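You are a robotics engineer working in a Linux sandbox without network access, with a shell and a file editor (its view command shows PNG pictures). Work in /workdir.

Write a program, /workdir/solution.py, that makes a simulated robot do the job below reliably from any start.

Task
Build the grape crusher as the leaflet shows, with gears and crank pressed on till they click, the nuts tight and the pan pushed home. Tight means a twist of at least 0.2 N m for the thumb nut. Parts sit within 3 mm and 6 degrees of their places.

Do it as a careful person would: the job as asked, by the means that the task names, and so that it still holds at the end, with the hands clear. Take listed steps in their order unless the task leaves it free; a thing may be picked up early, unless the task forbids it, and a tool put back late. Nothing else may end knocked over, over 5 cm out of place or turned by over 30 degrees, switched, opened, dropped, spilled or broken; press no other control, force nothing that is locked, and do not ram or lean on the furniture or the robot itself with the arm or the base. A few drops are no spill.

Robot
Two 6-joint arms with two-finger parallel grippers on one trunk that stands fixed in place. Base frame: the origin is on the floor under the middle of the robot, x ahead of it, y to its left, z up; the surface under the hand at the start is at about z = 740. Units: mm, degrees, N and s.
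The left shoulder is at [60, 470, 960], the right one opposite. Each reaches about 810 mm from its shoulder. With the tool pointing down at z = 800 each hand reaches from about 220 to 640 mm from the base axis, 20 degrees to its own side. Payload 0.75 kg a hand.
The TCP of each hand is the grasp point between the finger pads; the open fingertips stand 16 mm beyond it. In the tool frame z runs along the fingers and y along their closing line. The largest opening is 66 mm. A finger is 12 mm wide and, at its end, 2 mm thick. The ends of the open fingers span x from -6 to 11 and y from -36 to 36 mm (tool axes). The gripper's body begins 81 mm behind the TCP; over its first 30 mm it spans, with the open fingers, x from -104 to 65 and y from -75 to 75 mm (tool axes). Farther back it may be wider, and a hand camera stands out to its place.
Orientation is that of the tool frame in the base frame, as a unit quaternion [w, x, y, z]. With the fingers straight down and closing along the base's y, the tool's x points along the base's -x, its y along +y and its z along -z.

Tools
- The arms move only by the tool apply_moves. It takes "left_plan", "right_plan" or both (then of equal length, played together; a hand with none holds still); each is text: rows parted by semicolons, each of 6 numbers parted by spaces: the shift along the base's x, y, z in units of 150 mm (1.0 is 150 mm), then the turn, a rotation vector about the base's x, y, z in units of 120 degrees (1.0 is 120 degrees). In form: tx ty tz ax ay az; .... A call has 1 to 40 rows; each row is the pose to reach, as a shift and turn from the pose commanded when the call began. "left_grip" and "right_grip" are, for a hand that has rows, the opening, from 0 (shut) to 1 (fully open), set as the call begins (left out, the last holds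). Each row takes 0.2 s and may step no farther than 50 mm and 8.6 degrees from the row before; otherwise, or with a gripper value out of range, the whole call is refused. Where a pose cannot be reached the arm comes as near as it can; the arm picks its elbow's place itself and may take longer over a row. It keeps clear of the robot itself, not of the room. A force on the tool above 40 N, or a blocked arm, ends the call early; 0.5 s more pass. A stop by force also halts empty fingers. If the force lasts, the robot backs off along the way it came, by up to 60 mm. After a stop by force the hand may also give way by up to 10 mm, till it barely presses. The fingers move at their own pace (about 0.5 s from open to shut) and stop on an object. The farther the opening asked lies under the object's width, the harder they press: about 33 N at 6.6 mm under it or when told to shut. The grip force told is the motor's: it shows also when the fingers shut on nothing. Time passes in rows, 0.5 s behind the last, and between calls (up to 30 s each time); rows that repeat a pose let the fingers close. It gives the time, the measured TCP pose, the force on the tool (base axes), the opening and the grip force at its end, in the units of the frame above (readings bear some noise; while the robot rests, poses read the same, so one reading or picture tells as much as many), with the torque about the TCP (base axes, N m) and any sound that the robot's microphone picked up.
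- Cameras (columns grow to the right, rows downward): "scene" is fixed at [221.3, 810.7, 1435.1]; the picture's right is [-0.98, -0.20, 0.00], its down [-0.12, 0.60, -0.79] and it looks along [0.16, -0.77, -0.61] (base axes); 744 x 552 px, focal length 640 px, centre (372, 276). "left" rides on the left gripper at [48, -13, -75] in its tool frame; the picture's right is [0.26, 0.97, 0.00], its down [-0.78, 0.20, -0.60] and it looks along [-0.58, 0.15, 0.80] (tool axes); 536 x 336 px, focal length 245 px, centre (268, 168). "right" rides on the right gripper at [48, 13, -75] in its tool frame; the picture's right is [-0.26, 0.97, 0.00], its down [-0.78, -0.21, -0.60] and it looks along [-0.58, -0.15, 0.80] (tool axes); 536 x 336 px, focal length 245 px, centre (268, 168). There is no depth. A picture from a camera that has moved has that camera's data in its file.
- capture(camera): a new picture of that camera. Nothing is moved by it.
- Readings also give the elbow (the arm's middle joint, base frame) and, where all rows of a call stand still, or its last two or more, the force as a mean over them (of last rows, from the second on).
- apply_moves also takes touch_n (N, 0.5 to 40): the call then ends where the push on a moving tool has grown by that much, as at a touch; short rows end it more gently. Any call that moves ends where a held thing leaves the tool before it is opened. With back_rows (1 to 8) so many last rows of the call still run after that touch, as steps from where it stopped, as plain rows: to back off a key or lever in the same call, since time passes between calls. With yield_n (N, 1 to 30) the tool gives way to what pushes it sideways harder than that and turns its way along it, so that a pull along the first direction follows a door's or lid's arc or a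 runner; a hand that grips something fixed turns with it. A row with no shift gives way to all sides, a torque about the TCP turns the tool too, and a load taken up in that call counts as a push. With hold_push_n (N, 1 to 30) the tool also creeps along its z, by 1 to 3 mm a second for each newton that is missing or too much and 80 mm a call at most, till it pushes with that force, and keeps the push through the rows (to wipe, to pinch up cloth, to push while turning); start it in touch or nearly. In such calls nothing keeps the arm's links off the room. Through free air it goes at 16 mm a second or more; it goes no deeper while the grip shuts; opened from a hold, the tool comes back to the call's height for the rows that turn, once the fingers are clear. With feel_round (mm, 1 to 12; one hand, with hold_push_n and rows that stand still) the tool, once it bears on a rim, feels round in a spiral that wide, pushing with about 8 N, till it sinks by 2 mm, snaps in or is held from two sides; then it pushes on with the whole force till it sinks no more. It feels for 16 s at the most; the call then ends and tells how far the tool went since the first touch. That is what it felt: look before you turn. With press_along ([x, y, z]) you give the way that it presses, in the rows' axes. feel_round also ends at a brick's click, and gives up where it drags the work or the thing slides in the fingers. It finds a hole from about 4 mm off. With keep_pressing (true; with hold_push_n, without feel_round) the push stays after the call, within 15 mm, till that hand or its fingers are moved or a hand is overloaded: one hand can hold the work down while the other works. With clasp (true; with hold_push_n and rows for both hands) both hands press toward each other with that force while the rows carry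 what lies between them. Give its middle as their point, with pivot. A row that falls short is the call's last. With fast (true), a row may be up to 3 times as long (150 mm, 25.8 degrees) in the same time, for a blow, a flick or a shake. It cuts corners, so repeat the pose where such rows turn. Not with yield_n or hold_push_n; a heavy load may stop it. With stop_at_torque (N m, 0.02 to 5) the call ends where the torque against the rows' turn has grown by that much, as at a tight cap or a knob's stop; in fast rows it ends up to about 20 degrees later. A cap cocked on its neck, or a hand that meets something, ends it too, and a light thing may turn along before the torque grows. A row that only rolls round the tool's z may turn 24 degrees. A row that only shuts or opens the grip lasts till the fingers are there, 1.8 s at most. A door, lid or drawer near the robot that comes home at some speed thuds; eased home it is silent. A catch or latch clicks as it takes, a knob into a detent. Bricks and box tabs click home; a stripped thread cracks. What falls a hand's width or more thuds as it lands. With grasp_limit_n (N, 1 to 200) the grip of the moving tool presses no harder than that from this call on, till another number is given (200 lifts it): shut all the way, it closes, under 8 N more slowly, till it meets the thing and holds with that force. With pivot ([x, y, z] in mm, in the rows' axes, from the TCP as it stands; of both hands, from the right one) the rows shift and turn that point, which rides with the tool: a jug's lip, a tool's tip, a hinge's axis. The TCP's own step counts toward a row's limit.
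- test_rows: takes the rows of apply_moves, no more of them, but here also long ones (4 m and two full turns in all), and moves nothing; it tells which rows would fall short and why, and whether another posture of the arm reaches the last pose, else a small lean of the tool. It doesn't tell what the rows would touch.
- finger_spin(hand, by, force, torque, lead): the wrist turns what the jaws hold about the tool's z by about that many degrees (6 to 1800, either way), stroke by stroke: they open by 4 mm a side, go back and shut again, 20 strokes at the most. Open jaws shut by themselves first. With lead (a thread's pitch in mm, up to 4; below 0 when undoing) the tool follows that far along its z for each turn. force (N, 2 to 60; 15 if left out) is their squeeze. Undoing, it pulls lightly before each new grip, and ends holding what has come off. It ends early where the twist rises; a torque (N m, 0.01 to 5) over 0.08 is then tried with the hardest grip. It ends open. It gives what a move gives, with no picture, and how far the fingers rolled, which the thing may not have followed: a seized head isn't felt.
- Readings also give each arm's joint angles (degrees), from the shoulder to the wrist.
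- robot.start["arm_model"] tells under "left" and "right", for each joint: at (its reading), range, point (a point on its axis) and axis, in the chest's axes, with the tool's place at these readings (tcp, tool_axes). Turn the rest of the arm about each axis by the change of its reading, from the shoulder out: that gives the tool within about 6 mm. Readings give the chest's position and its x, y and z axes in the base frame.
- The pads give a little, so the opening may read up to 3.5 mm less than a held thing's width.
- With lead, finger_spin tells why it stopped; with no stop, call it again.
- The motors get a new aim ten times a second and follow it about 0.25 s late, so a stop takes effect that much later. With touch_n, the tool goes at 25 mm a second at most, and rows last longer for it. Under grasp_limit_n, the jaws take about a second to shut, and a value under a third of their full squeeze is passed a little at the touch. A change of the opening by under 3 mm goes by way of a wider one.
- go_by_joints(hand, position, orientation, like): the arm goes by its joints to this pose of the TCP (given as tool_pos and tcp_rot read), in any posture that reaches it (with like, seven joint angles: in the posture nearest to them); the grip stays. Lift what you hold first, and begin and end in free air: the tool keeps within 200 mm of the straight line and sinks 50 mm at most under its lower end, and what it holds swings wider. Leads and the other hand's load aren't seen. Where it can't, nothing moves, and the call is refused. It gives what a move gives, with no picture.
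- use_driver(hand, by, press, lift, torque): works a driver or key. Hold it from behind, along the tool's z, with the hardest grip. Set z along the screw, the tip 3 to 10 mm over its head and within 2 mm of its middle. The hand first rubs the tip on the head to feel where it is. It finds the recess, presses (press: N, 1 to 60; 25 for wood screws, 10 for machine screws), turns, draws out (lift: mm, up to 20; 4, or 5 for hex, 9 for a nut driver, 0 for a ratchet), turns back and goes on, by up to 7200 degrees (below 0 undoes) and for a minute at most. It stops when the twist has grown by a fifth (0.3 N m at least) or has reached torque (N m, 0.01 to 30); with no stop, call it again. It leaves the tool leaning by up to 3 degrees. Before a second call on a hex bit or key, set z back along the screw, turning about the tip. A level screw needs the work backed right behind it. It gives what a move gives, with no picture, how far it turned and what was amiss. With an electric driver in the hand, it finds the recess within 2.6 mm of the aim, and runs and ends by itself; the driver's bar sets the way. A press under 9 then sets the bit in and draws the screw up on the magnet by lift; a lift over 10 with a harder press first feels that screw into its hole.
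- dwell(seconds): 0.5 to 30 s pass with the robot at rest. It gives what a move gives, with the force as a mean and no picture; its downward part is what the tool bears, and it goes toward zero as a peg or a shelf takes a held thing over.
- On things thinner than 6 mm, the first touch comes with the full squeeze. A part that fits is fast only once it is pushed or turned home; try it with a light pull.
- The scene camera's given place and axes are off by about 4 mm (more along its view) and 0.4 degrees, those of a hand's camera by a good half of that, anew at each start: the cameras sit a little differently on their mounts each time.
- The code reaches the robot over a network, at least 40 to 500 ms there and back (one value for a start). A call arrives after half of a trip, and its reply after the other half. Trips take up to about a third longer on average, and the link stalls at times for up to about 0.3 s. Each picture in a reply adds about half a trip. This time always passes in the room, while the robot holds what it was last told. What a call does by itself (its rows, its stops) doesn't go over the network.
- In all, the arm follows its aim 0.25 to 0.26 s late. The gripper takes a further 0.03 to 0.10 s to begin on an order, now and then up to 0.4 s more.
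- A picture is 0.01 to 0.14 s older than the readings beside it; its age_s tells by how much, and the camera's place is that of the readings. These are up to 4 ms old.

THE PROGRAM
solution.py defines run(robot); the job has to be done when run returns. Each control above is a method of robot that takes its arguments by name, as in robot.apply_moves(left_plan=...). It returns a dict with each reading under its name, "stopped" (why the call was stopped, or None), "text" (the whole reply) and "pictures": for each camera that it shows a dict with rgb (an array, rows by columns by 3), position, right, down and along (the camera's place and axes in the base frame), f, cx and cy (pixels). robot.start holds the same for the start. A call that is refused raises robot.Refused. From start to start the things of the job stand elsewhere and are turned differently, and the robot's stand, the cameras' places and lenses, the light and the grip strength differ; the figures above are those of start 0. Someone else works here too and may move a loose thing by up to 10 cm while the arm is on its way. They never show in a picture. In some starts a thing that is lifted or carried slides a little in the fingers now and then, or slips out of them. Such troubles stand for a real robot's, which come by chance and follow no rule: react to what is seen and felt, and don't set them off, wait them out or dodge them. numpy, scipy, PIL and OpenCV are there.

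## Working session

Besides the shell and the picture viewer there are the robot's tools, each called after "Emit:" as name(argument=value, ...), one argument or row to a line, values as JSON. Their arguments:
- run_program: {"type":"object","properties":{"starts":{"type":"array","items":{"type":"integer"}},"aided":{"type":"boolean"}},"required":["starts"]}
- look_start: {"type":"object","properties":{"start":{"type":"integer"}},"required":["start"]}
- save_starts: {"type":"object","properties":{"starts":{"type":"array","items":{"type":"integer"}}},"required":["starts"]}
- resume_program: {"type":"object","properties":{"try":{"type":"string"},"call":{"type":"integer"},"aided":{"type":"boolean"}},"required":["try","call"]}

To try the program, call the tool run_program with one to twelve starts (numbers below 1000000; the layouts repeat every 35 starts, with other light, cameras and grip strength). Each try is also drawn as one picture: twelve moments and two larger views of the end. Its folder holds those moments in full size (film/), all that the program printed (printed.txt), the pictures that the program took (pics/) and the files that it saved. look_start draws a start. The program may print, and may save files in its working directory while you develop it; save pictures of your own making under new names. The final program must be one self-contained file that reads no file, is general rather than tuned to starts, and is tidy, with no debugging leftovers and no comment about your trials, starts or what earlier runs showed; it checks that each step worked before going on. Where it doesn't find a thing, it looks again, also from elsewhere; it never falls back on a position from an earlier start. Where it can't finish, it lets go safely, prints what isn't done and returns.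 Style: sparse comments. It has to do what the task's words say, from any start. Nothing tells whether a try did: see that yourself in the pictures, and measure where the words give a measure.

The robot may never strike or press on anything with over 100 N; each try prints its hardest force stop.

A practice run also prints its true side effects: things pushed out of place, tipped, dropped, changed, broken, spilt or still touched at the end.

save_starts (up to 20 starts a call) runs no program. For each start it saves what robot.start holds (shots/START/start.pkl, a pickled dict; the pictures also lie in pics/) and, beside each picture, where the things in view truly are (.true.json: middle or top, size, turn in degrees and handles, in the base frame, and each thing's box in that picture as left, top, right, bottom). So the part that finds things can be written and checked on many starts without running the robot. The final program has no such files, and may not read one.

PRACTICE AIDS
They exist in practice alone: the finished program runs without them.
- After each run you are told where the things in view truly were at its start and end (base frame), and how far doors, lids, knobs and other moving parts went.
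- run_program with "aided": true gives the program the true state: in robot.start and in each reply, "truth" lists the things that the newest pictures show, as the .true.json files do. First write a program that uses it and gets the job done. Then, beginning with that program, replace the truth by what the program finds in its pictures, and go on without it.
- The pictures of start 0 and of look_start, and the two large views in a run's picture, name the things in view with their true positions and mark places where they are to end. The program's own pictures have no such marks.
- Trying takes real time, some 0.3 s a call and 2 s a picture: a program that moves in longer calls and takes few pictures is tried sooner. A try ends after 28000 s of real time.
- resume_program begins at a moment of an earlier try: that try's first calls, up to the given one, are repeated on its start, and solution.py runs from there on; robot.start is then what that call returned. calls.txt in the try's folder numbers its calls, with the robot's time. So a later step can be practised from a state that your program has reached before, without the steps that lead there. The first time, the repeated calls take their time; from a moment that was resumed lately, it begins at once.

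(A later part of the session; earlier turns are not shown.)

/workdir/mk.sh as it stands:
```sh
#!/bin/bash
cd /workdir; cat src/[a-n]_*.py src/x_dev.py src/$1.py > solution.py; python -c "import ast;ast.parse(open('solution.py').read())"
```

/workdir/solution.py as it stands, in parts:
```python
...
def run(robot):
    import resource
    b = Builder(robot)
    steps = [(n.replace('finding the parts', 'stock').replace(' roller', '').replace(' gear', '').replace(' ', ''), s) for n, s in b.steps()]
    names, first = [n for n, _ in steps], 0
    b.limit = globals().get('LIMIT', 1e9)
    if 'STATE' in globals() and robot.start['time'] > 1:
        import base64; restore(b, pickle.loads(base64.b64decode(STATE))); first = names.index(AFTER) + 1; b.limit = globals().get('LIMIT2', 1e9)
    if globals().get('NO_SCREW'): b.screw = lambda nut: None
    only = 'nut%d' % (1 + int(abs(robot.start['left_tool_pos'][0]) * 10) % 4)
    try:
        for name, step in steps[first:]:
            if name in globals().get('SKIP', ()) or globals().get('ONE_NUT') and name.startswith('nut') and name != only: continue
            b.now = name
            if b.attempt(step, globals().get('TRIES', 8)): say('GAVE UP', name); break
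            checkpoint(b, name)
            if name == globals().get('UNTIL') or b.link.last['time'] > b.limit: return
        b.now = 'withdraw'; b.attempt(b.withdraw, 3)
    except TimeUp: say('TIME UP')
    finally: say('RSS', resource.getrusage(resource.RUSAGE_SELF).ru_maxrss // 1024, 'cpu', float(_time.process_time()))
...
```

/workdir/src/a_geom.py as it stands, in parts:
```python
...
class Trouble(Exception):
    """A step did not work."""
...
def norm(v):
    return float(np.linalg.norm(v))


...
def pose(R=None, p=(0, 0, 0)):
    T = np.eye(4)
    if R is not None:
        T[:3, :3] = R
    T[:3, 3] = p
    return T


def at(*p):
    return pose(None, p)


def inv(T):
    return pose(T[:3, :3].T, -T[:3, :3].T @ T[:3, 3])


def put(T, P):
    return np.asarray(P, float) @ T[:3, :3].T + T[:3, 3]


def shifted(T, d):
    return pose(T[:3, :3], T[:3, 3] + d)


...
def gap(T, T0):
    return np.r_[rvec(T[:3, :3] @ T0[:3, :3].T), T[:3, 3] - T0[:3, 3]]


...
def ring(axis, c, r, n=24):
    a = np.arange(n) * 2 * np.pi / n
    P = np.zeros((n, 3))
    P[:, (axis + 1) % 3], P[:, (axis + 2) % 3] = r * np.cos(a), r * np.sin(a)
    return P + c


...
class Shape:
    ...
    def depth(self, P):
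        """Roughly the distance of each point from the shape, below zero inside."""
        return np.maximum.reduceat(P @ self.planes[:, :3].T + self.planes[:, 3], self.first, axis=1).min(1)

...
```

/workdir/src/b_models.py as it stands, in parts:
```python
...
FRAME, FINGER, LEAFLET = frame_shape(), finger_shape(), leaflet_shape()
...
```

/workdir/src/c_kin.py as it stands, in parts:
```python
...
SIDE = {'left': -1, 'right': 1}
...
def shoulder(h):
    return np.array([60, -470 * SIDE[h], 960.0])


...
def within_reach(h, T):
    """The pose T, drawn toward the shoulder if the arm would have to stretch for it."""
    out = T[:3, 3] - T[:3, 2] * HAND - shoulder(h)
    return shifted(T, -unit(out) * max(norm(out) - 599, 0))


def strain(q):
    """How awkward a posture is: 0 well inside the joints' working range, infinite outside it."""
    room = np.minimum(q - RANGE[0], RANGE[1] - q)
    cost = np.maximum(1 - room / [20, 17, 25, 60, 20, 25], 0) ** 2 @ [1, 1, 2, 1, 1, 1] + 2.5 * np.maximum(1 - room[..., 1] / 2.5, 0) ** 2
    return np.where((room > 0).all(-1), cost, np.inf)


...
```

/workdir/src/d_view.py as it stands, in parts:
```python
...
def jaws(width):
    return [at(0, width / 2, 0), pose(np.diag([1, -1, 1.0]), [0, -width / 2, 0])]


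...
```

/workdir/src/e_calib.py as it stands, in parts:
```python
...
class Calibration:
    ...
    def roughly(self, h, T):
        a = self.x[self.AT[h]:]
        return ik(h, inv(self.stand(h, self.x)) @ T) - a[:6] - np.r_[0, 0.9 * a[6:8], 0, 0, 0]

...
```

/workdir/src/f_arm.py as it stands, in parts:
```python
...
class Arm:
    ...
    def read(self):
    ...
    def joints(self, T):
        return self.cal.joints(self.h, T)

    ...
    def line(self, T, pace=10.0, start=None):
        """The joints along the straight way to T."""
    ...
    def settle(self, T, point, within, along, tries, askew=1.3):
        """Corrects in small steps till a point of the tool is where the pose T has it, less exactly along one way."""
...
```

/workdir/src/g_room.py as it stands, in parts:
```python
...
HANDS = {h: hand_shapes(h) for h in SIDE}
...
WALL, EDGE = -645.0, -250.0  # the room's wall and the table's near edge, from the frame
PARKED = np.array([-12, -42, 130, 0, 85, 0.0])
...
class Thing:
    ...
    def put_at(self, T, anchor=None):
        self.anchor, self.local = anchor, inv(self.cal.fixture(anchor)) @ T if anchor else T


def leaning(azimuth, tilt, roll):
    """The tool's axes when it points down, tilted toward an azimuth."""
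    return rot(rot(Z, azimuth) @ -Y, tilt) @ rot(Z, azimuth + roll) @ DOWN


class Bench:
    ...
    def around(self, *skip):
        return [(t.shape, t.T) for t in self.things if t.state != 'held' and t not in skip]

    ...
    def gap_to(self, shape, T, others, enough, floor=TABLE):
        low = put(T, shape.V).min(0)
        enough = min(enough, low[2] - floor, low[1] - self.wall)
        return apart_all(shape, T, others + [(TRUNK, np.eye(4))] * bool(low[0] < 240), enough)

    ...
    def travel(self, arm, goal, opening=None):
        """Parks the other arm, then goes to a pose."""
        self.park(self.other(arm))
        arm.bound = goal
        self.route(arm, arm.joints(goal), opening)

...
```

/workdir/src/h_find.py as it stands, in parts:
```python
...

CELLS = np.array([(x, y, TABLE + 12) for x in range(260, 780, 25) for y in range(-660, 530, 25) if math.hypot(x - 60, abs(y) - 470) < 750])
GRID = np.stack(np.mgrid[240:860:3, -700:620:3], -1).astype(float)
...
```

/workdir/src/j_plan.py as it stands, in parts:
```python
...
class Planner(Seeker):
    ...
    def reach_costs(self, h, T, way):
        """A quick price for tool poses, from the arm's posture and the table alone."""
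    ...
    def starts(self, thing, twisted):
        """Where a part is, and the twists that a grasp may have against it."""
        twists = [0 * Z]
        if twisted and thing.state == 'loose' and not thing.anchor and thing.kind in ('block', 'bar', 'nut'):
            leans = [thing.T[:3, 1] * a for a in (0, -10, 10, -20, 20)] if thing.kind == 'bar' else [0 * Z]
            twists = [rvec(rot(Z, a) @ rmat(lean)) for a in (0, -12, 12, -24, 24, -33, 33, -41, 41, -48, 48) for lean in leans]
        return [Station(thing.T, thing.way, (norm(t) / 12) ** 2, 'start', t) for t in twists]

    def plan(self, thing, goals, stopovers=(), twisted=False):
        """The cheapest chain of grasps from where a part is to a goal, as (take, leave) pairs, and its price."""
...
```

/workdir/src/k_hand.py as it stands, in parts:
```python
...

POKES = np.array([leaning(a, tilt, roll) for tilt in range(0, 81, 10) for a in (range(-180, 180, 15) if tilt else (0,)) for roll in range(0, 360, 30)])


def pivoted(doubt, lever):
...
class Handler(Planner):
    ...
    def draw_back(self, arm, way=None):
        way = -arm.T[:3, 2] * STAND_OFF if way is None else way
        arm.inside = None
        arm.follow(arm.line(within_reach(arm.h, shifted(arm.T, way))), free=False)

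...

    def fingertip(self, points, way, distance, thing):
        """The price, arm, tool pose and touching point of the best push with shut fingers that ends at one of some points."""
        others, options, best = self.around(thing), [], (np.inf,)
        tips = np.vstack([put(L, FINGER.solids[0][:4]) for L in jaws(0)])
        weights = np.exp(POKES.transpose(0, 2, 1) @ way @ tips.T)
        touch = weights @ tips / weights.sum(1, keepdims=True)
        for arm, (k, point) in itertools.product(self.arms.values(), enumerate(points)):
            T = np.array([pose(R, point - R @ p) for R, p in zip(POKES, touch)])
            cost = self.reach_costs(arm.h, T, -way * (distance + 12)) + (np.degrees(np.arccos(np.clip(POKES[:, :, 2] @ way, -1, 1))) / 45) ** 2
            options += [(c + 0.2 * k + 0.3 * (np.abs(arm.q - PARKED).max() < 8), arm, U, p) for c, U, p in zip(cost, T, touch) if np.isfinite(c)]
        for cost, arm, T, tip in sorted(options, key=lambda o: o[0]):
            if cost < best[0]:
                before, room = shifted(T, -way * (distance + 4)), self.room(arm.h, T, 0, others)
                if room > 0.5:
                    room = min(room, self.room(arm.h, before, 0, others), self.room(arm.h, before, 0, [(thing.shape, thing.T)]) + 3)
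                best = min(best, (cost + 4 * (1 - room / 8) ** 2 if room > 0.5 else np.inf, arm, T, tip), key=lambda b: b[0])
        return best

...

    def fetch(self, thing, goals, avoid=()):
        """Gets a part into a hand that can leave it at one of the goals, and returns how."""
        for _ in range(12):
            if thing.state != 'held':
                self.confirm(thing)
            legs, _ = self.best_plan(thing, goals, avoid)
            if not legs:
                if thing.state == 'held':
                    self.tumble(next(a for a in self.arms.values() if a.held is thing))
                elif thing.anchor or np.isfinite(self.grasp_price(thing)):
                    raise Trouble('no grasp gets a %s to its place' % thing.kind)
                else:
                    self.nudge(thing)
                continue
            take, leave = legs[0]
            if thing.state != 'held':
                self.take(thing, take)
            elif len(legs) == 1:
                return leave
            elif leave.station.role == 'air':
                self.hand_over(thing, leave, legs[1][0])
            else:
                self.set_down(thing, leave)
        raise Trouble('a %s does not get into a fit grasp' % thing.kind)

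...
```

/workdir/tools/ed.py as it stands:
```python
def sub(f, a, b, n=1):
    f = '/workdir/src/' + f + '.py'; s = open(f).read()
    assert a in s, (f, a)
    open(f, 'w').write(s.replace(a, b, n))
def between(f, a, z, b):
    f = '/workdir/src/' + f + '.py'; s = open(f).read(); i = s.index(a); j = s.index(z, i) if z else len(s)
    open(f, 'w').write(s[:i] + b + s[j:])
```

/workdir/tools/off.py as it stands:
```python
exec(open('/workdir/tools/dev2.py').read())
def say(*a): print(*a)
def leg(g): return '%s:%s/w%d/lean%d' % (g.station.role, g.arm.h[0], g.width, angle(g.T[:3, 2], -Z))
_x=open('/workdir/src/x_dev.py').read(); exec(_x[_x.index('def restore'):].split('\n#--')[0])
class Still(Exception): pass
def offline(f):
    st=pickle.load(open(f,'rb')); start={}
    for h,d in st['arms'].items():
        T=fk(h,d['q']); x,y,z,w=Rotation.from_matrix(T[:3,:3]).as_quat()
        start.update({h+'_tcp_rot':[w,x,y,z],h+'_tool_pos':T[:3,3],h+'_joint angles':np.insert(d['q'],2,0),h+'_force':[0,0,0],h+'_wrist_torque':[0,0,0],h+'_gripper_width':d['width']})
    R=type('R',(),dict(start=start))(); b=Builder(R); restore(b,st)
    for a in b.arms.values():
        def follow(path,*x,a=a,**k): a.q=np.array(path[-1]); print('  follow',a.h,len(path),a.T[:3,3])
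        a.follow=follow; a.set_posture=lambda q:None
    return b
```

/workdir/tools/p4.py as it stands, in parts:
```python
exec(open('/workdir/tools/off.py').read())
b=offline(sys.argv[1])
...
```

```bash
cd /workdir; python - <<'E'
exec(open('/workdir/tools/ed.py').read())
sub('h_find',"for y in range(-660, 530, 25)","for y in range(-660, 580, 25)")
sub('k_hand',"""POKES = np.array([leaning(a, tilt, roll) for tilt in range(0, 81, 10) for a in (range(-180, 180, 15) if tilt else (0,)) for roll in range(0, 360, 30)])
""","""POKES = np.array([leaning(a, tilt, roll) for tilt in range(0, 81, 10) for a in (range(-180, 180, 15) if tilt else (0,)) for roll in range(0, 360, 30)])
SLANTS = np.array([leaning(a, tilt, roll) for tilt in range(27, 70, 3) for a in range(-110, 111, 5) for roll in range(0, 360, 15)])
""")
between('k_hand',"    def fingertip(self","    def fetch(self",'''    def fingertip(self, points, way, distance, thing, turns=POKES):
        """The price, arm, tool pose and touching point of the best push with shut fingers that ends at one of some points."""
        others, options, best = self.around(thing), [], (np.inf,)
        tips = np.vstack([put(L, FINGER.solids[0][:4]) for L in jaws(0)])
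        weights = np.exp(turns.transpose(0, 2, 1) @ way @ tips.T)
        touch = weights @ tips / weights.sum(1, keepdims=True)
        for arm, (k, point) in itertools.product(self.arms.values(), enumerate(points)):
            T = np.array([pose(R, point - R @ p) for R, p in zip(turns, touch)])
            cost = self.reach_costs(arm.h, T, -way * (distance + 12)) + (np.degrees(np.arccos(np.clip(turns[:, :, 2] @ way, -1, 1))) / 45) ** 2
            options += [(c + 0.2 * k + 0.3 * (np.abs(arm.q - PARKED).max() < 8), arm, U, p) for c, U, p in zip(cost, T, touch) if np.isfinite(c)]
        for cost, arm, T, tip in sorted(options, key=lambda o: o[0]):
            if cost < best[0] and FRAME.depth(put(inv(self.frame.T) @ T, HANDS[arm.h][1].V)).min() > 0:
                before, room = shifted(T, -way * (distance + 4)), self.room(arm.h, T, 0, others)
                if room > 0.5:
                    room = min(room, self.room(arm.h, before, 0, others), self.room(arm.h, before, 0, [(thing.shape, thing.T)]) + 3)
                best = min(best, (cost + 4 * (1 - room / 8) ** 2 if room > 0.5 else np.inf, arm, T, tip), key=lambda b: b[0])
        return best

    def grasp_price(self, thing):
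        return self.plan(thing, self.starts(thing, True), (), True)[1]

    def openness(self, P):
        """How good a place is for the hands: away from the frame and near a shoulder."""
        return 1.5 * min(FRAME.depth(put(inv(self.frame.T), P + 50 * Z)[None])[0], 100) - min(norm(P - shoulder(h)) for h in SIDE)

    def can_slide(self, thing, by):
        free = all(self.gap_to(thing.shape, shifted(thing.T, 4 * Z + by * share), self.around(thing), 2) > 0 for share in (0.3, 0.6, 1))
        return free and thing.T[0, 3] + by[0] > self.frame.T[0, 3] + EDGE + 45

    def scrape(self, thing, arm, start, end, tip, way, force=0 * Z):
        """Brings a fingertip along a way to one pose and moves a part by going on to another."""
        self.travel(arm, within_reach(arm.h, start @ at(0, 0, -25)), 0)
        arm.inside, thing.sure = arm.T[:3, 3], False
        arm.follow(arm.line(start))
        arm.settle(start, tip, 1.2, way, 3)
        arm.follow(arm.line(shifted(start, 6 * way), 5) + arm.line(end, 5, shifted(start, 6 * way)), 10, force, free=False)
        say('    scraped', gap(arm.T, end), arm.force)
        thing.put_at(shifted(thing.T, (end[:3, 3] - start[:3, 3] - 6 * way) * [1, 1, 0]))
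        self.draw_back(arm, -way * 8 - arm.T[:3, 2] * 30)

    def nudge(self, thing):
        """Pushes a part that no grasp reaches to where one does, if a finger gets behind it."""
        T, options, best = thing.T, [], (np.inf,)
        middle = put(T, thing.shape.mid)
        P = put(T, thing.shape.dots) - middle
        for way, distance in [(w, d) for w in ring(2, 0, 1, 16) for d in (25, 50) if self.can_slide(thing, w * d)]:
            thing.put_at(shifted(T, way * distance))
            options.append((self.grasp_price(thing) - self.openness(middle + way * distance) / 20, way, distance))
        thing.put_at(T)
        for price, way, distance in sorted(options, key=lambda o: o[0]):
            if price < best[0]:
                touch = middle + way * ((P @ way)[np.abs(P @ np.cross(way, Z)) < 5].min() + distance)
                cost, *push = self.fingertip([touch, touch + 3 * Z], way, distance, thing)
                best = min(best, (price + cost / 3, way, distance, *push), key=lambda b: b[0])
        if np.isfinite(best[0]):
            _, way, distance, arm, T, tip = best
            say('    nudge', way, distance, arm.h, T[:3, 2])
            self.scrape(thing, arm, shifted(T, -way * (distance + 6)), T, tip, way)
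        return np.isfinite(best[0])

    def drag(self, thing):
        """Draws a part toward the open by a fingertip that bears on its top."""
        P = put(thing.T, thing.shape.dots)
        top = np.r_[put(thing.T, thing.shape.mid)[:2], P[:, 2].max()]
        points = [top + d for r in (3, 7, 10) for d in ring(2, 0, r, 8) if np.linalg.norm(P - top - d * (1 + 2 / r), axis=1).min() < 3.5]
        price, *press = self.fingertip(points or [top], -Z, 3, thing, SLANTS)
        if np.isfinite(price):
            arm, T, tip = press
            for by in sorted(np.vstack([ring(2, 0, d, 16) for d in (20, 45)]), key=lambda d: -self.openness(top + d)):
                free = all(self.room(arm.h, shifted(T, by * share), 0, self.around(thing)) > 0.5 for share in (0.3, 0.6, 1))
                if free and self.can_slide(thing, by) and np.isfinite(strain(self.cal.roughly(arm.h, shifted(T, by)))):
                    say('    drag', by, arm.h, T[:3, 2], 'at', put(T, tip) - top, float(price), float(self.room(arm.h, T, 0, self.around(thing))), arm.joints(T))
                    return self.scrape(thing, arm, shifted(T, 6 * Z), shifted(T, by), tip, -Z, -4 * Z)
        raise Trouble('no hand reaches a %s' % thing.kind)

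''')
sub('k_hand',"""                else:
                    self.nudge(thing)
""","""                elif not self.nudge(thing):
                    self.drag(thing)
""")
E
sed -n 60,70p src/b_models.py
cat > /tmp/e4.py <<'E'
exec(open('/workdir/tools/off.py').read())
for f in sys.argv[1:]:
    b=offline(f); F=b.frame.T
    t=min((t for t in b.things if t.kind=='block' and t.state=='loose'),key=lambda t:norm(t.T[:3,3]-put(F,[100,70,8])))
    print(f,put(inv(F),t.T[:3,3]),t.T[:3,:3].round(2).tolist())
    b.scrape=lambda *a:print('scrape'); t0=time.time()
    try: b.drag(t)
    except Trouble as e: print(e)
    print(time.time()-t0)
E
ls -d runs/*_start{13,27,29,48,62,64,83,97}/ck_stock.pkl 2>/dev/null; python /tmp/e4.py runs/042_start83/ck_stock.pkl runs/042_start97/ck_stock.pkl runs/039_start64/ck_stock.pkl
```

```text
def block_shape():
    S = [box(-9, 9, -10, 10, -8.3, -0.9)]
    for s in (-1, 1):
        S.append(prism([(s * 10, -0.9), (s * 5.4, -0.9), (s * 5.4, 4.8), (s * 10, 8.3)], 0, -9, 9))
        S += [box(t * 9, t * 6.4, s * 10, s * 13.9, -8.3, 8.3) for t in (-1, 1)]
    return Shape(S, 1.5)


def roller_shape(tip, radius):
    o = np.zeros(3)
    return Shape([cyl(0, o, 19.6, -39.6, 39.6, 32), cyl(0, o, 5, -60.3, 60, 16), cyl(0, o, radius, -tip, -60.3, 16)], 3)
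runs/034_start13/ck_stock.pkl
runs/037_start48/ck_stock.pkl
runs/039_start64/ck_stock.pkl
runs/042_start83/ck_stock.pkl
runs/042_start97/ck_stock.pkl
runs/042_start83/ck_stock.pkl [93.34 90.94  7.19] [[0.01, -1.0, -0.05], [1.0, 0.01, 0.06], [-0.06, -0.05, 1.0]]
    drag [-17.22  41.57   0.  ] left [ 0.35 -0.61 -0.71] at [-7.  0.  0.] 2.428610163724274 6.390514123592226 [31.91 64.34 50.31 40.63 31.74 32.11]
scrape
2.127072811126709
runs/042_start97/ck_stock.pkl [100.37  61.07   6.98] [[-0.47, -0.88, 0.0], [0.88, -0.47, 0.03], [-0.02, 0.02, 1.0]]
    drag [17.22 41.57  0.  ] left [ 0.3  -0.64 -0.71] at [ 7. -0.  0.] 6.445645932969496 0.7443199601391512 [27.07 68.29 42.   44.52 40.32 87.38]
scrape
8.531478643417358
runs/039_start64/ck_stock.pkl [95.35 82.12  7.42] [[0.17, -0.99, -0.01], [0.99, 0.17, 0.01], [-0.01, -0.01, 1.0]]
    drag [17.22 41.57  0.  ] left [ 0.45 -0.64 -0.63] at [-7.07  7.07  0.  ] 9.201003550462449 2.8031236171015976 [36.86 69.37 43.54 39.11 23.57 69.75]
scrape
3.5402727127075195
```

```bash
cd /workdir; python - <<'E'
exec(open('/workdir/tools/ed.py').read())
sub('t8',"""            b.now = name
""","""            b.now = name
            if name == 'block1' and globals().get('HARD_FIRST'): min((t for t in b.things if t.kind == 'block'), key=lambda t: norm(t.T[:3, 3] - put(b.frame.T, [100, 70, 8]))).failures = -20
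""")
E
./mk.sh t8; echo "NO_SCREW=True; LIMIT=600; TRIES=4; HARD_FIRST=True; SKIP=('pan',); UNTIL='block1'" >> solution.py
```

```text
(no output)
```

Emit:
run_program(
  starts=[83,97,64,118,132,134,95,153,167,169],
  aided=true,
)

```text
start 83: the program ran to its end; ended at 250 s after 101 calls; force stops 0; side effects: none; picture: runs/043_start83/film.png
truly, at the start (base frame, mm): mash pan middle [393.0, 330.0, 773.0], turned -19.0 degrees; bearing block middle [482.0, 184.0, 759.0], turned -106.0 degrees; bearing block middle [621.0, 41.0, 748.0], turned 179.0 degrees; bearing block middle [334.0, 209.0, 748.0], turned 6.0 degrees; bearing block middle [492.0, 116.0, 749.0], turned 43.0 degrees; short shaft roller middle [487.0, -243.0, 776.0], turned -91.0 degrees; long shaft roller middle [476.0, -313.0, 776.0], turned -91.0 degrees; clamp bar middle [591.0, -311.0, 760.0], turned 89.0 degrees; clamp bar middle [506.0, -541.0, 749.0], turned -15.0 degrees; hopper middle [620.0, 357.0, 776.0], turned -6.0 degrees; gear middle [532.0, -380.0, 795.0], turned -91.0 degrees; gear middle [530.0, -444.0, 795.0], turned -91.0 degrees; crank middle [426.0, 184.0, 798.0], turned -97.0 degrees; thumb nut middle [586.0, -489.0, 752.0], turned -8.0 degrees; thumb nut middle [306.0, -190.0, 748.0], turned -63.0 degrees; thumb nut middle [307.0, -453.0, 748.0], turned 134.0 degrees
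truly, at the end (base frame, mm): mash pan middle [393.0, 330.0, 773.0], turned -19.0 degrees; bearing block middle [482.0, 184.0, 759.0], turned -106.0 degrees; bearing block middle [578.0, -29.0, 836.0], turned 90.0 degrees; bearing block middle [334.0, 209.0, 748.0], turned 6.0 degrees; bearing block middle [492.0, 116.0, 749.0], turned 43.0 degrees; short shaft roller middle [487.0, -243.0, 776.0], turned -91.0 degrees; long shaft roller middle [476.0, -313.0, 776.0], turned -91.0 degrees; clamp bar middle [591.0, -311.0, 760.0], turned 89.0 degrees; clamp bar middle [506.0, -541.0, 749.0], turned -15.0 degrees; hopper middle [620.0, 357.0, 776.0], turned -6.0 degrees; gear middle [532.0, -380.0, 795.0], turned -91.0 degrees; gear middle [530.0, -444.0, 795.0], turned -91.0 degrees; crank middle [426.0, 184.0, 798.0], turned -97.0 degrees; thumb nut middle [586.0, -489.0, 752.0], turned -8.0 degrees; thumb nut middle [306.0, -190.0, 748.0], turned -63.0 degrees; thumb nut middle [307.0, -453.0, 748.0], turned 134.0 degrees

start 97: the program ran to its end; ended at 284 s after 116 calls; force stops 0; side effects: none; picture: runs/043_start97/film.png
truly, at the start (base frame, mm): mash pan middle [415.0, 462.0, 771.0], turned -27.0 degrees; bearing block middle [366.0, 244.0, 759.0], turned 7.0 degrees; bearing block middle [385.0, 307.0, 759.0], turned -179.0 degrees; bearing block middle [616.0, 176.0, 759.0], turned -118.0 degrees; short shaft roller middle [495.0, -191.0, 776.0], turned -97.0 degrees; long shaft roller middle [477.0, -260.0, 776.0], turned -97.0 degrees; clamp bar middle [605.0, -304.0, 760.0], turned -97.0 degrees; clamp bar middle [676.0, -173.0, 757.0], turned 89.0 degrees; hopper middle [591.0, 327.0, 776.0], turned -143.0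 degrees; gear middle [526.0, -332.0, 795.0], turned -97.0 degrees; gear middle [518.0, -396.0, 795.0], turned -97.0 degrees; crank middle [435.0, 227.0, 798.0], turned -97.0 degrees; thumb nut middle [293.0, -449.0, 748.0], turned -165.0 degrees; thumb nut middle [503.0, -436.0, 748.0], turned 52.0 degrees; thumb nut middle [316.0, -379.0, 748.0], turned 148.0 degrees; thumb nut middle [300.0, -259.0, 748.0], turned -144.0 degrees
truly, at the end (base frame, mm): mash pan middle [415.0, 462.0, 771.0], turned -27.0 degrees; bearing block middle [578.0, 21.0, 836.0], turned 90.0 degrees; bearing block middle [366.0, 244.0, 759.0], turned 7.0 degrees; bearing block middle [385.0, 307.0, 759.0], turned -179.0 degrees; bearing block middle [616.0, 176.0, 759.0], turned -118.0 degrees; short shaft roller middle [495.0, -191.0, 776.0], turned -97.0 degrees; long shaft roller middle [477.0, -260.0, 776.0], turned -97.0 degrees; clamp bar middle [605.0, -304.0, 760.0], turned -97.0 degrees; clamp bar middle [676.0, -173.0, 757.0], turned 89.0 degrees; hopper middle [587.0, 334.0, 776.0], turned -145.0 degrees; gear middle [526.0, -332.0, 795.0], turned -97.0 degrees; gear middle [518.0, -396.0, 795.0], turned -97.0 degrees; crank middle [435.0, 227.0, 798.0], turned -97.0 degrees; thumb nut middle [293.0, -449.0, 748.0], turned -165.0 degrees; thumb nut middle [503.0, -436.0, 748.0], turned 52.0 degrees; thumb nut middle [316.0, -379.0, 748.0], turned 148.0 degrees

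start 64: the program ran to its end; ended at 181 s after 88 calls; force stops 0; side effects: none; picture: runs/043_start64/film.png
truly, at the start (base frame, mm): mash pan middle [345.0, 333.0, 773.0], turned -44.0 degrees; bearing block middle [307.0, -101.0, 748.0], turned 141.0 degrees; bearing block middle [623.0, -18.0, 748.0], turned 169.0 degrees; bearing block middle [303.0, 140.0, 749.0], turned -107.0 degrees; bearing block middle [418.0, 39.0, 748.0], turned 1.0 degrees; short shaft roller middle [455.0, -294.0, 776.0], turned -90.0 degrees; long shaft roller middle [445.0, -364.0, 776.0], turned -90.0 degrees; clamp bar middle [383.0, -590.0, 749.0], turned 144.0 degrees; clamp bar middle [696.0, -453.0, 750.0], turned 4.0 degrees; hopper middle [561.0, 303.0, 776.0], turned -96.0 degrees; gear middle [503.0, -430.0, 795.0], turned -90.0 degrees; gear middle [503.0, -494.0, 795.0], turned -90.0 degrees; crank middle [393.0, 133.0, 798.0], turned -96.0 degrees; thumb nut middle [561.0, -241.0, 748.0], turned 178.0 degrees; thumb nut middle [355.0, -205.0, 748.0], turned -26.0 degrees; thumb nut middle [662.0, -254.0, 748.0], turned -58.0 degrees
truly, at the end (base frame, mm): mash pan middle [345.0, 333.0, 773.0], turned -44.0 degrees; bearing block middle [307.0, -101.0, 748.0], turned 141.0 degrees; bearing block middle [617.0, -14.0, 748.0], turned 175.0 degrees; bearing block middle [303.0, 140.0, 749.0], turned -107.0 degrees; bearing block middle [578.0, -79.0, 836.0], turned 90.0 degrees; short shaft roller middle [455.0, -294.0, 776.0], turned -90.0 degrees; long shaft roller middle [445.0, -364.0, 776.0], turned -90.0 degrees; clamp bar middle [383.0, -590.0, 749.0], turned 144.0 degrees; clamp bar middle [696.0, -453.0, 750.0], turned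 4.0 degrees; hopper middle [561.0, 303.0, 776.0], turned -96.0 degrees; gear middle [503.0, -430.0, 795.0], turned -90.0 degrees; gear middle [503.0, -494.0, 795.0], turned -90.0 degrees; crank middle [393.0, 133.0, 798.0], turned -96.0 degrees; thumb nut middle [561.0, -241.0, 748.0], turned 178.0 degrees; thumb nut middle [355.0, -205.0, 748.0], turned -26.0 degrees; thumb nut middle [581.0, -373.0, 759.0], turned -71.0 degrees

start 118: the program ran to its end; ended at 321 s after 147 calls; force stops 0; side effects: none; picture: runs/043_start118/film.png
truly, at the start (base frame, mm): mash pan middle [393.0, 330.0, 773.0], turned -19.0 degrees; bearing block middle [482.0, 184.0, 759.0], turned -106.0 degrees; bearing block middle [621.0, 41.0, 748.0], turned 179.0 degrees; bearing block middle [334.0, 209.0, 748.0], turned 6.0 degrees; bearing block middle [492.0, 116.0, 749.0], turned 43.0 degrees; short shaft roller middle [487.0, -243.0, 776.0], turned -91.0 degrees; long shaft roller middle [476.0, -313.0, 776.0], turned -91.0 degrees; clamp bar middle [591.0, -311.0, 760.0], turned 89.0 degrees; clamp bar middle [506.0, -541.0, 749.0], turned -15.0 degrees; hopper middle [620.0, 357.0, 776.0], turned -6.0 degrees; gear middle [532.0, -380.0, 795.0], turned -91.0 degrees; gear middle [530.0, -444.0, 795.0], turned -91.0 degrees; crank middle [426.0, 184.0, 798.0], turned -97.0 degrees; thumb nut middle [586.0, -489.0, 752.0], turned -8.0 degrees; thumb nut middle [306.0, -190.0, 748.0], turned -63.0 degrees; thumb nut middle [307.0, -453.0, 748.0], turned 134.0 degrees
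truly, at the end (base frame, mm): mash pan middle [393.0, 330.0, 773.0], turned -19.0 degrees; bearing block middle [482.0, 184.0, 759.0], turned -106.0 degrees; bearing block middle [578.0, -29.0, 836.0], turned 90.0 degrees; bearing block middle [334.0, 209.0, 748.0], turned 6.0 degrees; bearing block middle [492.0, 116.0, 749.0], turned 43.0 degrees; short shaft roller middle [487.0, -243.0, 776.0], turned -91.0 degrees; long shaft roller middle [476.0, -313.0, 776.0], turned -91.0 degrees; clamp bar middle [591.0, -311.0, 760.0], turned 89.0 degrees; clamp bar middle [506.0, -541.0, 749.0], turned -15.0 degrees; hopper middle [620.0, 357.0, 776.0], turned -6.0 degrees; gear middle [532.0, -380.0, 795.0], turned -91.0 degrees; gear middle [530.0, -444.0, 795.0], turned -91.0 degrees; crank middle [426.0, 184.0, 798.0], turned -97.0 degrees; thumb nut middle [586.0, -489.0, 752.0], turned -8.0 degrees; thumb nut middle [307.0, -453.0, 748.0], turned 134.0 degrees; thumb nut middle [495.0, -390.0, 759.0], turned -149.0 degrees

start 132: the program ran to its end; ended at 288 s after 119 calls; force stops 0; side effects: none; picture: runs/043_start132/film.png
truly, at the start (base frame, mm): mash pan middle [415.0, 462.0, 771.0], turned -27.0 degrees; bearing block middle [628.0, 61.0, 748.0], turned 29.0 degrees; bearing block middle [366.0, 244.0, 759.0], turned 7.0 degrees; bearing block middle [385.0, 307.0, 759.0], turned -179.0 degrees; bearing block middle [616.0, 176.0, 759.0], turned -118.0 degrees; short shaft roller middle [495.0, -191.0, 776.0], turned -97.0 degrees; long shaft roller middle [477.0, -260.0, 776.0], turned -97.0 degrees; clamp bar middle [605.0, -304.0, 760.0], turned -97.0 degrees; clamp bar middle [676.0, -173.0, 757.0], turned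 89.0 degrees; hopper middle [591.0, 327.0, 776.0], turned -143.0 degrees; gear middle [526.0, -332.0, 795.0], turned -97.0 degrees; gear middle [518.0, -396.0, 795.0], turned -97.0 degrees; crank middle [435.0, 227.0, 798.0], turned -97.0 degrees; thumb nut middle [503.0, -436.0, 748.0], turned 52.0 degrees; thumb nut middle [316.0, -379.0, 748.0], turned 148.0 degrees; thumb nut middle [300.0, -259.0, 748.0], turned -144.0 degrees
truly, at the end (base frame, mm): mash pan middle [415.0, 462.0, 771.0], turned -27.0 degrees; bearing block middle [578.0, 21.0, 836.0], turned 89.0 degrees; bearing block middle [366.0, 244.0, 759.0], turned 7.0 degrees; bearing block middle [385.0, 307.0, 759.0], turned -179.0 degrees; bearing block middle [616.0, 176.0, 759.0], turned -118.0 degrees; short shaft roller middle [495.0, -191.0, 776.0], turned -97.0 degrees; long shaft roller middle [477.0, -260.0, 776.0], turned -97.0 degrees; clamp bar middle [605.0, -304.0, 760.0], turned -97.0 degrees; clamp bar middle [676.0, -173.0, 757.0], turned 89.0 degrees; hopper middle [589.0, 337.0, 776.0], turned -146.0 degrees; gear middle [526.0, -332.0, 795.0], turned -97.0 degrees; gear middle [518.0, -396.0, 795.0], turned -97.0 degrees; crank middle [435.0, 227.0, 798.0], turned -97.0 degrees; thumb nut middle [293.0, -449.0, 748.0], turned -165.0 degrees; thumb nut middle [503.0, -436.0, 748.0], turned 52.0 degrees; thumb nut middle [316.0, -379.0, 748.0], turned 148.0 degrees

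start 134: the program ran to its end; ended at 210 s after 90 calls; force stops 0; side effects: none; picture: runs/043_start134/film.png
truly, at the start (base frame, mm): mash pan middle [345.0, 333.0, 773.0], turned -44.0 degrees; bearing block middle [307.0, -101.0, 748.0], turned 141.0 degrees; bearing block middle [623.0, -18.0, 748.0], turned 169.0 degrees; bearing block middle [303.0, 140.0, 749.0], turned -107.0 degrees; bearing block middle [418.0, 39.0, 748.0], turned 1.0 degrees; short shaft roller middle [455.0, -294.0, 776.0], turned -90.0 degrees; long shaft roller middle [445.0, -364.0, 776.0], turned -90.0 degrees; clamp bar middle [383.0, -590.0, 749.0], turned 144.0 degrees; clamp bar middle [696.0, -453.0, 750.0], turned 4.0 degrees; hopper middle [561.0, 303.0, 776.0], turned -96.0 degrees; gear middle [503.0, -430.0, 795.0], turned -90.0 degrees; gear middle [503.0, -494.0, 795.0], turned -90.0 degrees; crank middle [393.0, 133.0, 798.0], turned -96.0 degrees; thumb nut middle [561.0, -241.0, 748.0], turned 178.0 degrees; thumb nut middle [355.0, -205.0, 748.0], turned -26.0 degrees; thumb nut middle [662.0, -254.0, 748.0], turned -58.0 degrees
truly, at the end (base frame, mm): mash pan middle [345.0, 333.0, 773.0], turned -44.0 degrees; bearing block middle [307.0, -101.0, 748.0], turned 141.0 degrees; bearing block middle [617.0, -14.0, 748.0], turned 176.0 degrees; bearing block middle [303.0, 140.0, 749.0], turned -107.0 degrees; bearing block middle [578.0, -79.0, 836.0], turned 90.0 degrees; short shaft roller middle [455.0, -294.0, 776.0], turned -90.0 degrees; long shaft roller middle [445.0, -364.0, 776.0], turned -90.0 degrees; clamp bar middle [383.0, -590.0, 749.0], turned 144.0 degrees; clamp bar middle [696.0, -453.0, 750.0], turned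 4.0 degrees; hopper middle [561.0, 303.0, 776.0], turned -96.0 degrees; gear middle [503.0, -430.0, 795.0], turned -90.0 degrees; gear middle [503.0, -494.0, 795.0], turned -90.0 degrees; crank middle [393.0, 133.0, 798.0], turned -96.0 degrees; thumb nut middle [355.0, -205.0, 748.0], turned -26.0 degrees; thumb nut middle [662.0, -254.0, 748.0], turned -58.0 degrees; thumb nut middle [581.0, -373.0, 759.0], turned -71.0 degrees

start 95: the program ran to its end; ended at 150 s after 83 calls; force stops 0; side effects: none; picture: runs/043_start95/film.png
truly, at the start (base frame, mm): mash pan middle [371.0, 503.0, 773.0], turned 101.0 degrees; bearing block middle [292.0, 343.0, 748.0], turned 106.0 degrees; bearing block middle [651.0, 192.0, 748.0], turned -81.0 degrees; bearing block middle [385.0, 190.0, 748.0], turned 118.0 degrees; bearing block middle [314.0, 135.0, 748.0], turned 176.0 degrees; short shaft roller middle [458.0, -152.0, 776.0], turned -89.0 degrees; long shaft roller middle [449.0, -222.0, 776.0], turned -89.0 degrees; clamp bar middle [402.0, -375.0, 760.0], turned 172.0 degrees; clamp bar middle [627.0, -223.0, 760.0], turned -92.0 degrees; hopper middle [561.0, 415.0, 776.0], turned 63.0 degrees; gear middle [509.0, -287.0, 795.0], turned -89.0 degrees; gear middle [510.0, -351.0, 795.0], turned -89.0 degrees; crank middle [380.0, 305.0, 798.0], turned -98.0 degrees; thumb nut middle [384.0, 37.0, 748.0], turned 101.0 degrees; thumb nut middle [332.0, -15.0, 748.0], turned 157.0 degrees; thumb nut middle [346.0, -167.0, 759.0], turned -111.0 degrees
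truly, at the end (base frame, mm): mash pan middle [371.0, 503.0, 773.0], turned 101.0 degrees; bearing block middle [292.0, 343.0, 748.0], turned 106.0 degrees; bearing block middle [578.0, 71.0, 836.0], turned -90.0 degrees; bearing block middle [385.0, 190.0, 748.0], turned 118.0 degrees; short shaft roller middle [458.0, -152.0, 776.0], turned -89.0 degrees; long shaft roller middle [449.0, -222.0, 776.0], turned -89.0 degrees; clamp bar middle [402.0, -375.0, 760.0], turned 172.0 degrees; clamp bar middle [627.0, -223.0, 760.0], turned -92.0 degrees; hopper middle [561.0, 415.0, 776.0], turned 63.0 degrees; gear middle [509.0, -287.0, 795.0], turned -89.0 degrees; gear middle [510.0, -351.0, 795.0], turned -89.0 degrees; crank middle [380.0, 305.0, 798.0], turned -98.0 degrees; thumb nut middle [384.0, 37.0, 748.0], turned 101.0 degrees; thumb nut middle [417.0, -438.0, 748.0], turned -8.0 degrees; thumb nut middle [332.0, -15.0, 748.0], turned 157.0 degrees; thumb nut middle [346.0, -167.0, 759.0], turned -111.0 degrees

start 153: the program ran to its end; ended at 242 s after 111 calls; force stops 0; side effects: none; picture: runs/043_start153/film.png
truly, at the start (base frame, mm): mash pan middle [393.0, 330.0, 773.0], turned -19.0 degrees; bearing block middle [482.0, 184.0, 759.0], turned -106.0 degrees; bearing block middle [621.0, 41.0, 748.0], turned 179.0 degrees; bearing block middle [334.0, 209.0, 748.0], turned 6.0 degrees; bearing block middle [492.0, 116.0, 749.0], turned 43.0 degrees; short shaft roller middle [487.0, -243.0, 776.0], turned -91.0 degrees; long shaft roller middle [476.0, -313.0, 776.0], turned -91.0 degrees; clamp bar middle [591.0, -311.0, 760.0], turned 89.0 degrees; clamp bar middle [506.0, -541.0, 749.0], turned -15.0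 degrees; hopper middle [620.0, 357.0, 776.0], turned -6.0 degrees; gear middle [532.0, -380.0, 795.0], turned -91.0 degrees; gear middle [530.0, -444.0, 795.0], turned -91.0 degrees; crank middle [426.0, 184.0, 798.0], turned -97.0 degrees; thumb nut middle [586.0, -489.0, 752.0], turned -8.0 degrees; thumb nut middle [306.0, -190.0, 748.0], turned -63.0 degrees; thumb nut middle [307.0, -453.0, 748.0], turned 134.0 degrees
truly, at the end (base frame, mm): mash pan middle [393.0, 330.0, 773.0], turned -19.0 degrees; bearing block middle [482.0, 184.0, 759.0], turned -106.0 degrees; bearing block middle [578.0, -29.0, 836.0], turned 90.0 degrees; bearing block middle [334.0, 209.0, 748.0], turned 6.0 degrees; bearing block middle [492.0, 116.0, 749.0], turned 43.0 degrees; long shaft roller middle [476.0, -313.0, 776.0], turned -91.0 degrees; clamp bar middle [591.0, -311.0, 760.0], turned 89.0 degrees; clamp bar middle [506.0, -541.0, 749.0], turned -15.0 degrees; hopper middle [620.0, 357.0, 776.0], turned -6.0 degrees; gear middle [532.0, -380.0, 795.0], turned -91.0 degrees; gear middle [530.0, -444.0, 795.0], turned -91.0 degrees; crank middle [426.0, 184.0, 798.0], turned -97.0 degrees; thumb nut middle [586.0, -489.0, 752.0], turned -8.0 degrees; thumb nut middle [306.0, -190.0, 748.0], turned -63.0 degrees; thumb nut middle [307.0, -453.0, 748.0], turned 134.0 degrees; thumb nut middle [495.0, -390.0, 759.0], turned -149.0 degrees

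start 167: the program ran to its end; ended at 257 s after 97 calls; force stops 0; side effects: none; picture: runs/043_start167/film.png
truly, at the start (base frame, mm): mash pan middle [415.0, 462.0, 771.0], turned -27.0 degrees; bearing block middle [628.0, 61.0, 748.0], turned 29.0 degrees; bearing block middle [366.0, 244.0, 759.0], turned 7.0 degrees; bearing block middle [385.0, 307.0, 759.0], turned -179.0 degrees; bearing block middle [616.0, 176.0, 759.0], turned -118.0 degrees; short shaft roller middle [495.0, -191.0, 776.0], turned -97.0 degrees; long shaft roller middle [477.0, -260.0, 776.0], turned -97.0 degrees; clamp bar middle [605.0, -304.0, 760.0], turned -97.0 degrees; clamp bar middle [676.0, -173.0, 757.0], turned 89.0 degrees; hopper middle [591.0, 327.0, 776.0], turned -143.0 degrees; gear middle [526.0, -332.0, 795.0], turned -97.0 degrees; gear middle [518.0, -396.0, 795.0], turned -97.0 degrees; crank middle [435.0, 227.0, 798.0], turned -97.0 degrees; thumb nut middle [293.0, -449.0, 748.0], turned -165.0 degrees; thumb nut middle [503.0, -436.0, 748.0], turned 52.0 degrees; thumb nut middle [316.0, -379.0, 748.0], turned 148.0 degrees
truly, at the end (base frame, mm): mash pan middle [415.0, 462.0, 771.0], turned -27.0 degrees; bearing block middle [638.0, 74.0, 748.0], turned 19.0 degrees; bearing block middle [578.0, 21.0, 836.0], turned -90.0 degrees; bearing block middle [385.0, 307.0, 759.0], turned -179.0 degrees; bearing block middle [617.0, 177.0, 759.0], turned -117.0 degrees; short shaft roller middle [495.0, -191.0, 776.0], turned -97.0 degrees; long shaft roller middle [477.0, -260.0, 776.0], turned -97.0 degrees; clamp bar middle [605.0, -304.0, 760.0], turned -97.0 degrees; clamp bar middle [676.0, -173.0, 757.0], turned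 89.0 degrees; hopper middle [586.0, 334.0, 776.0], turned -145.0 degrees; gear middle [526.0, -332.0, 795.0], turned -97.0 degrees; gear middle [518.0, -396.0, 795.0], turned -97.0 degrees; crank middle [435.0, 227.0, 798.0], turned -97.0 degrees; thumb nut middle [293.0, -449.0, 748.0], turned -165.0 degrees; thumb nut middle [503.0, -436.0, 748.0], turned 52.0 degrees; thumb nut middle [316.0, -379.0, 748.0], turned 148.0 degrees

start 169: the program ran to its end; ended at 209 s after 88 calls; force stops 0; side effects: none; picture: runs/043_start169/film.png
truly, at the start (base frame, mm): mash pan middle [345.0, 333.0, 773.0], turned -44.0 degrees; bearing block middle [307.0, -101.0, 748.0], turned 141.0 degrees; bearing block middle [303.0, 141.0, 749.0], turned -107.0 degrees; bearing block middle [418.0, 39.0, 748.0], turned 1.0 degrees; short shaft roller middle [455.0, -294.0, 776.0], turned -90.0 degrees; long shaft roller middle [445.0, -364.0, 776.0], turned -90.0 degrees; clamp bar middle [383.0, -590.0, 749.0], turned 144.0 degrees; clamp bar middle [696.0, -453.0, 750.0], turned 4.0 degrees; hopper middle [561.0, 303.0, 776.0], turned -96.0 degrees; gear middle [503.0, -430.0, 795.0], turned -90.0 degrees; gear middle [503.0, -494.0, 795.0], turned -90.0 degrees; crank middle [393.0, 133.0, 798.0], turned -96.0 degrees; thumb nut middle [561.0, -241.0, 748.0], turned 178.0 degrees; thumb nut middle [355.0, -205.0, 748.0], turned -26.0 degrees; thumb nut middle [662.0, -254.0, 748.0], turned -57.0 degrees; thumb nut middle [581.0, -373.0, 759.0], turned -70.0 degrees
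truly, at the end (base frame, mm): mash pan middle [345.0, 333.0, 773.0], turned -44.0 degrees; bearing block middle [307.0, -101.0, 748.0], turned 141.0 degrees; bearing block middle [664.0, 70.0, 748.0], turned 172.0 degrees; bearing block middle [303.0, 141.0, 749.0], turned -107.0 degrees; bearing block middle [578.0, -79.0, 836.0], turned 90.0 degrees; short shaft roller middle [455.0, -294.0, 776.0], turned -90.0 degrees; long shaft roller middle [445.0, -364.0, 776.0], turned -90.0 degrees; clamp bar middle [383.0, -590.0, 749.0], turned 144.0 degrees; clamp bar middle [696.0, -453.0, 750.0], turned 4.0 degrees; hopper middle [561.0, 303.0, 776.0], turned -96.0 degrees; gear middle [503.0, -430.0, 795.0], turned -90.0 degrees; gear middle [503.0, -494.0, 795.0], turned -90.0 degrees; crank middle [393.0, 133.0, 798.0], turned -96.0 degrees; thumb nut middle [561.0, -241.0, 748.0], turned 178.0 degrees; thumb nut middle [355.0, -205.0, 748.0], turned -26.0 degrees; thumb nut middle [662.0, -254.0, 748.0], turned -57.0 degrees
```

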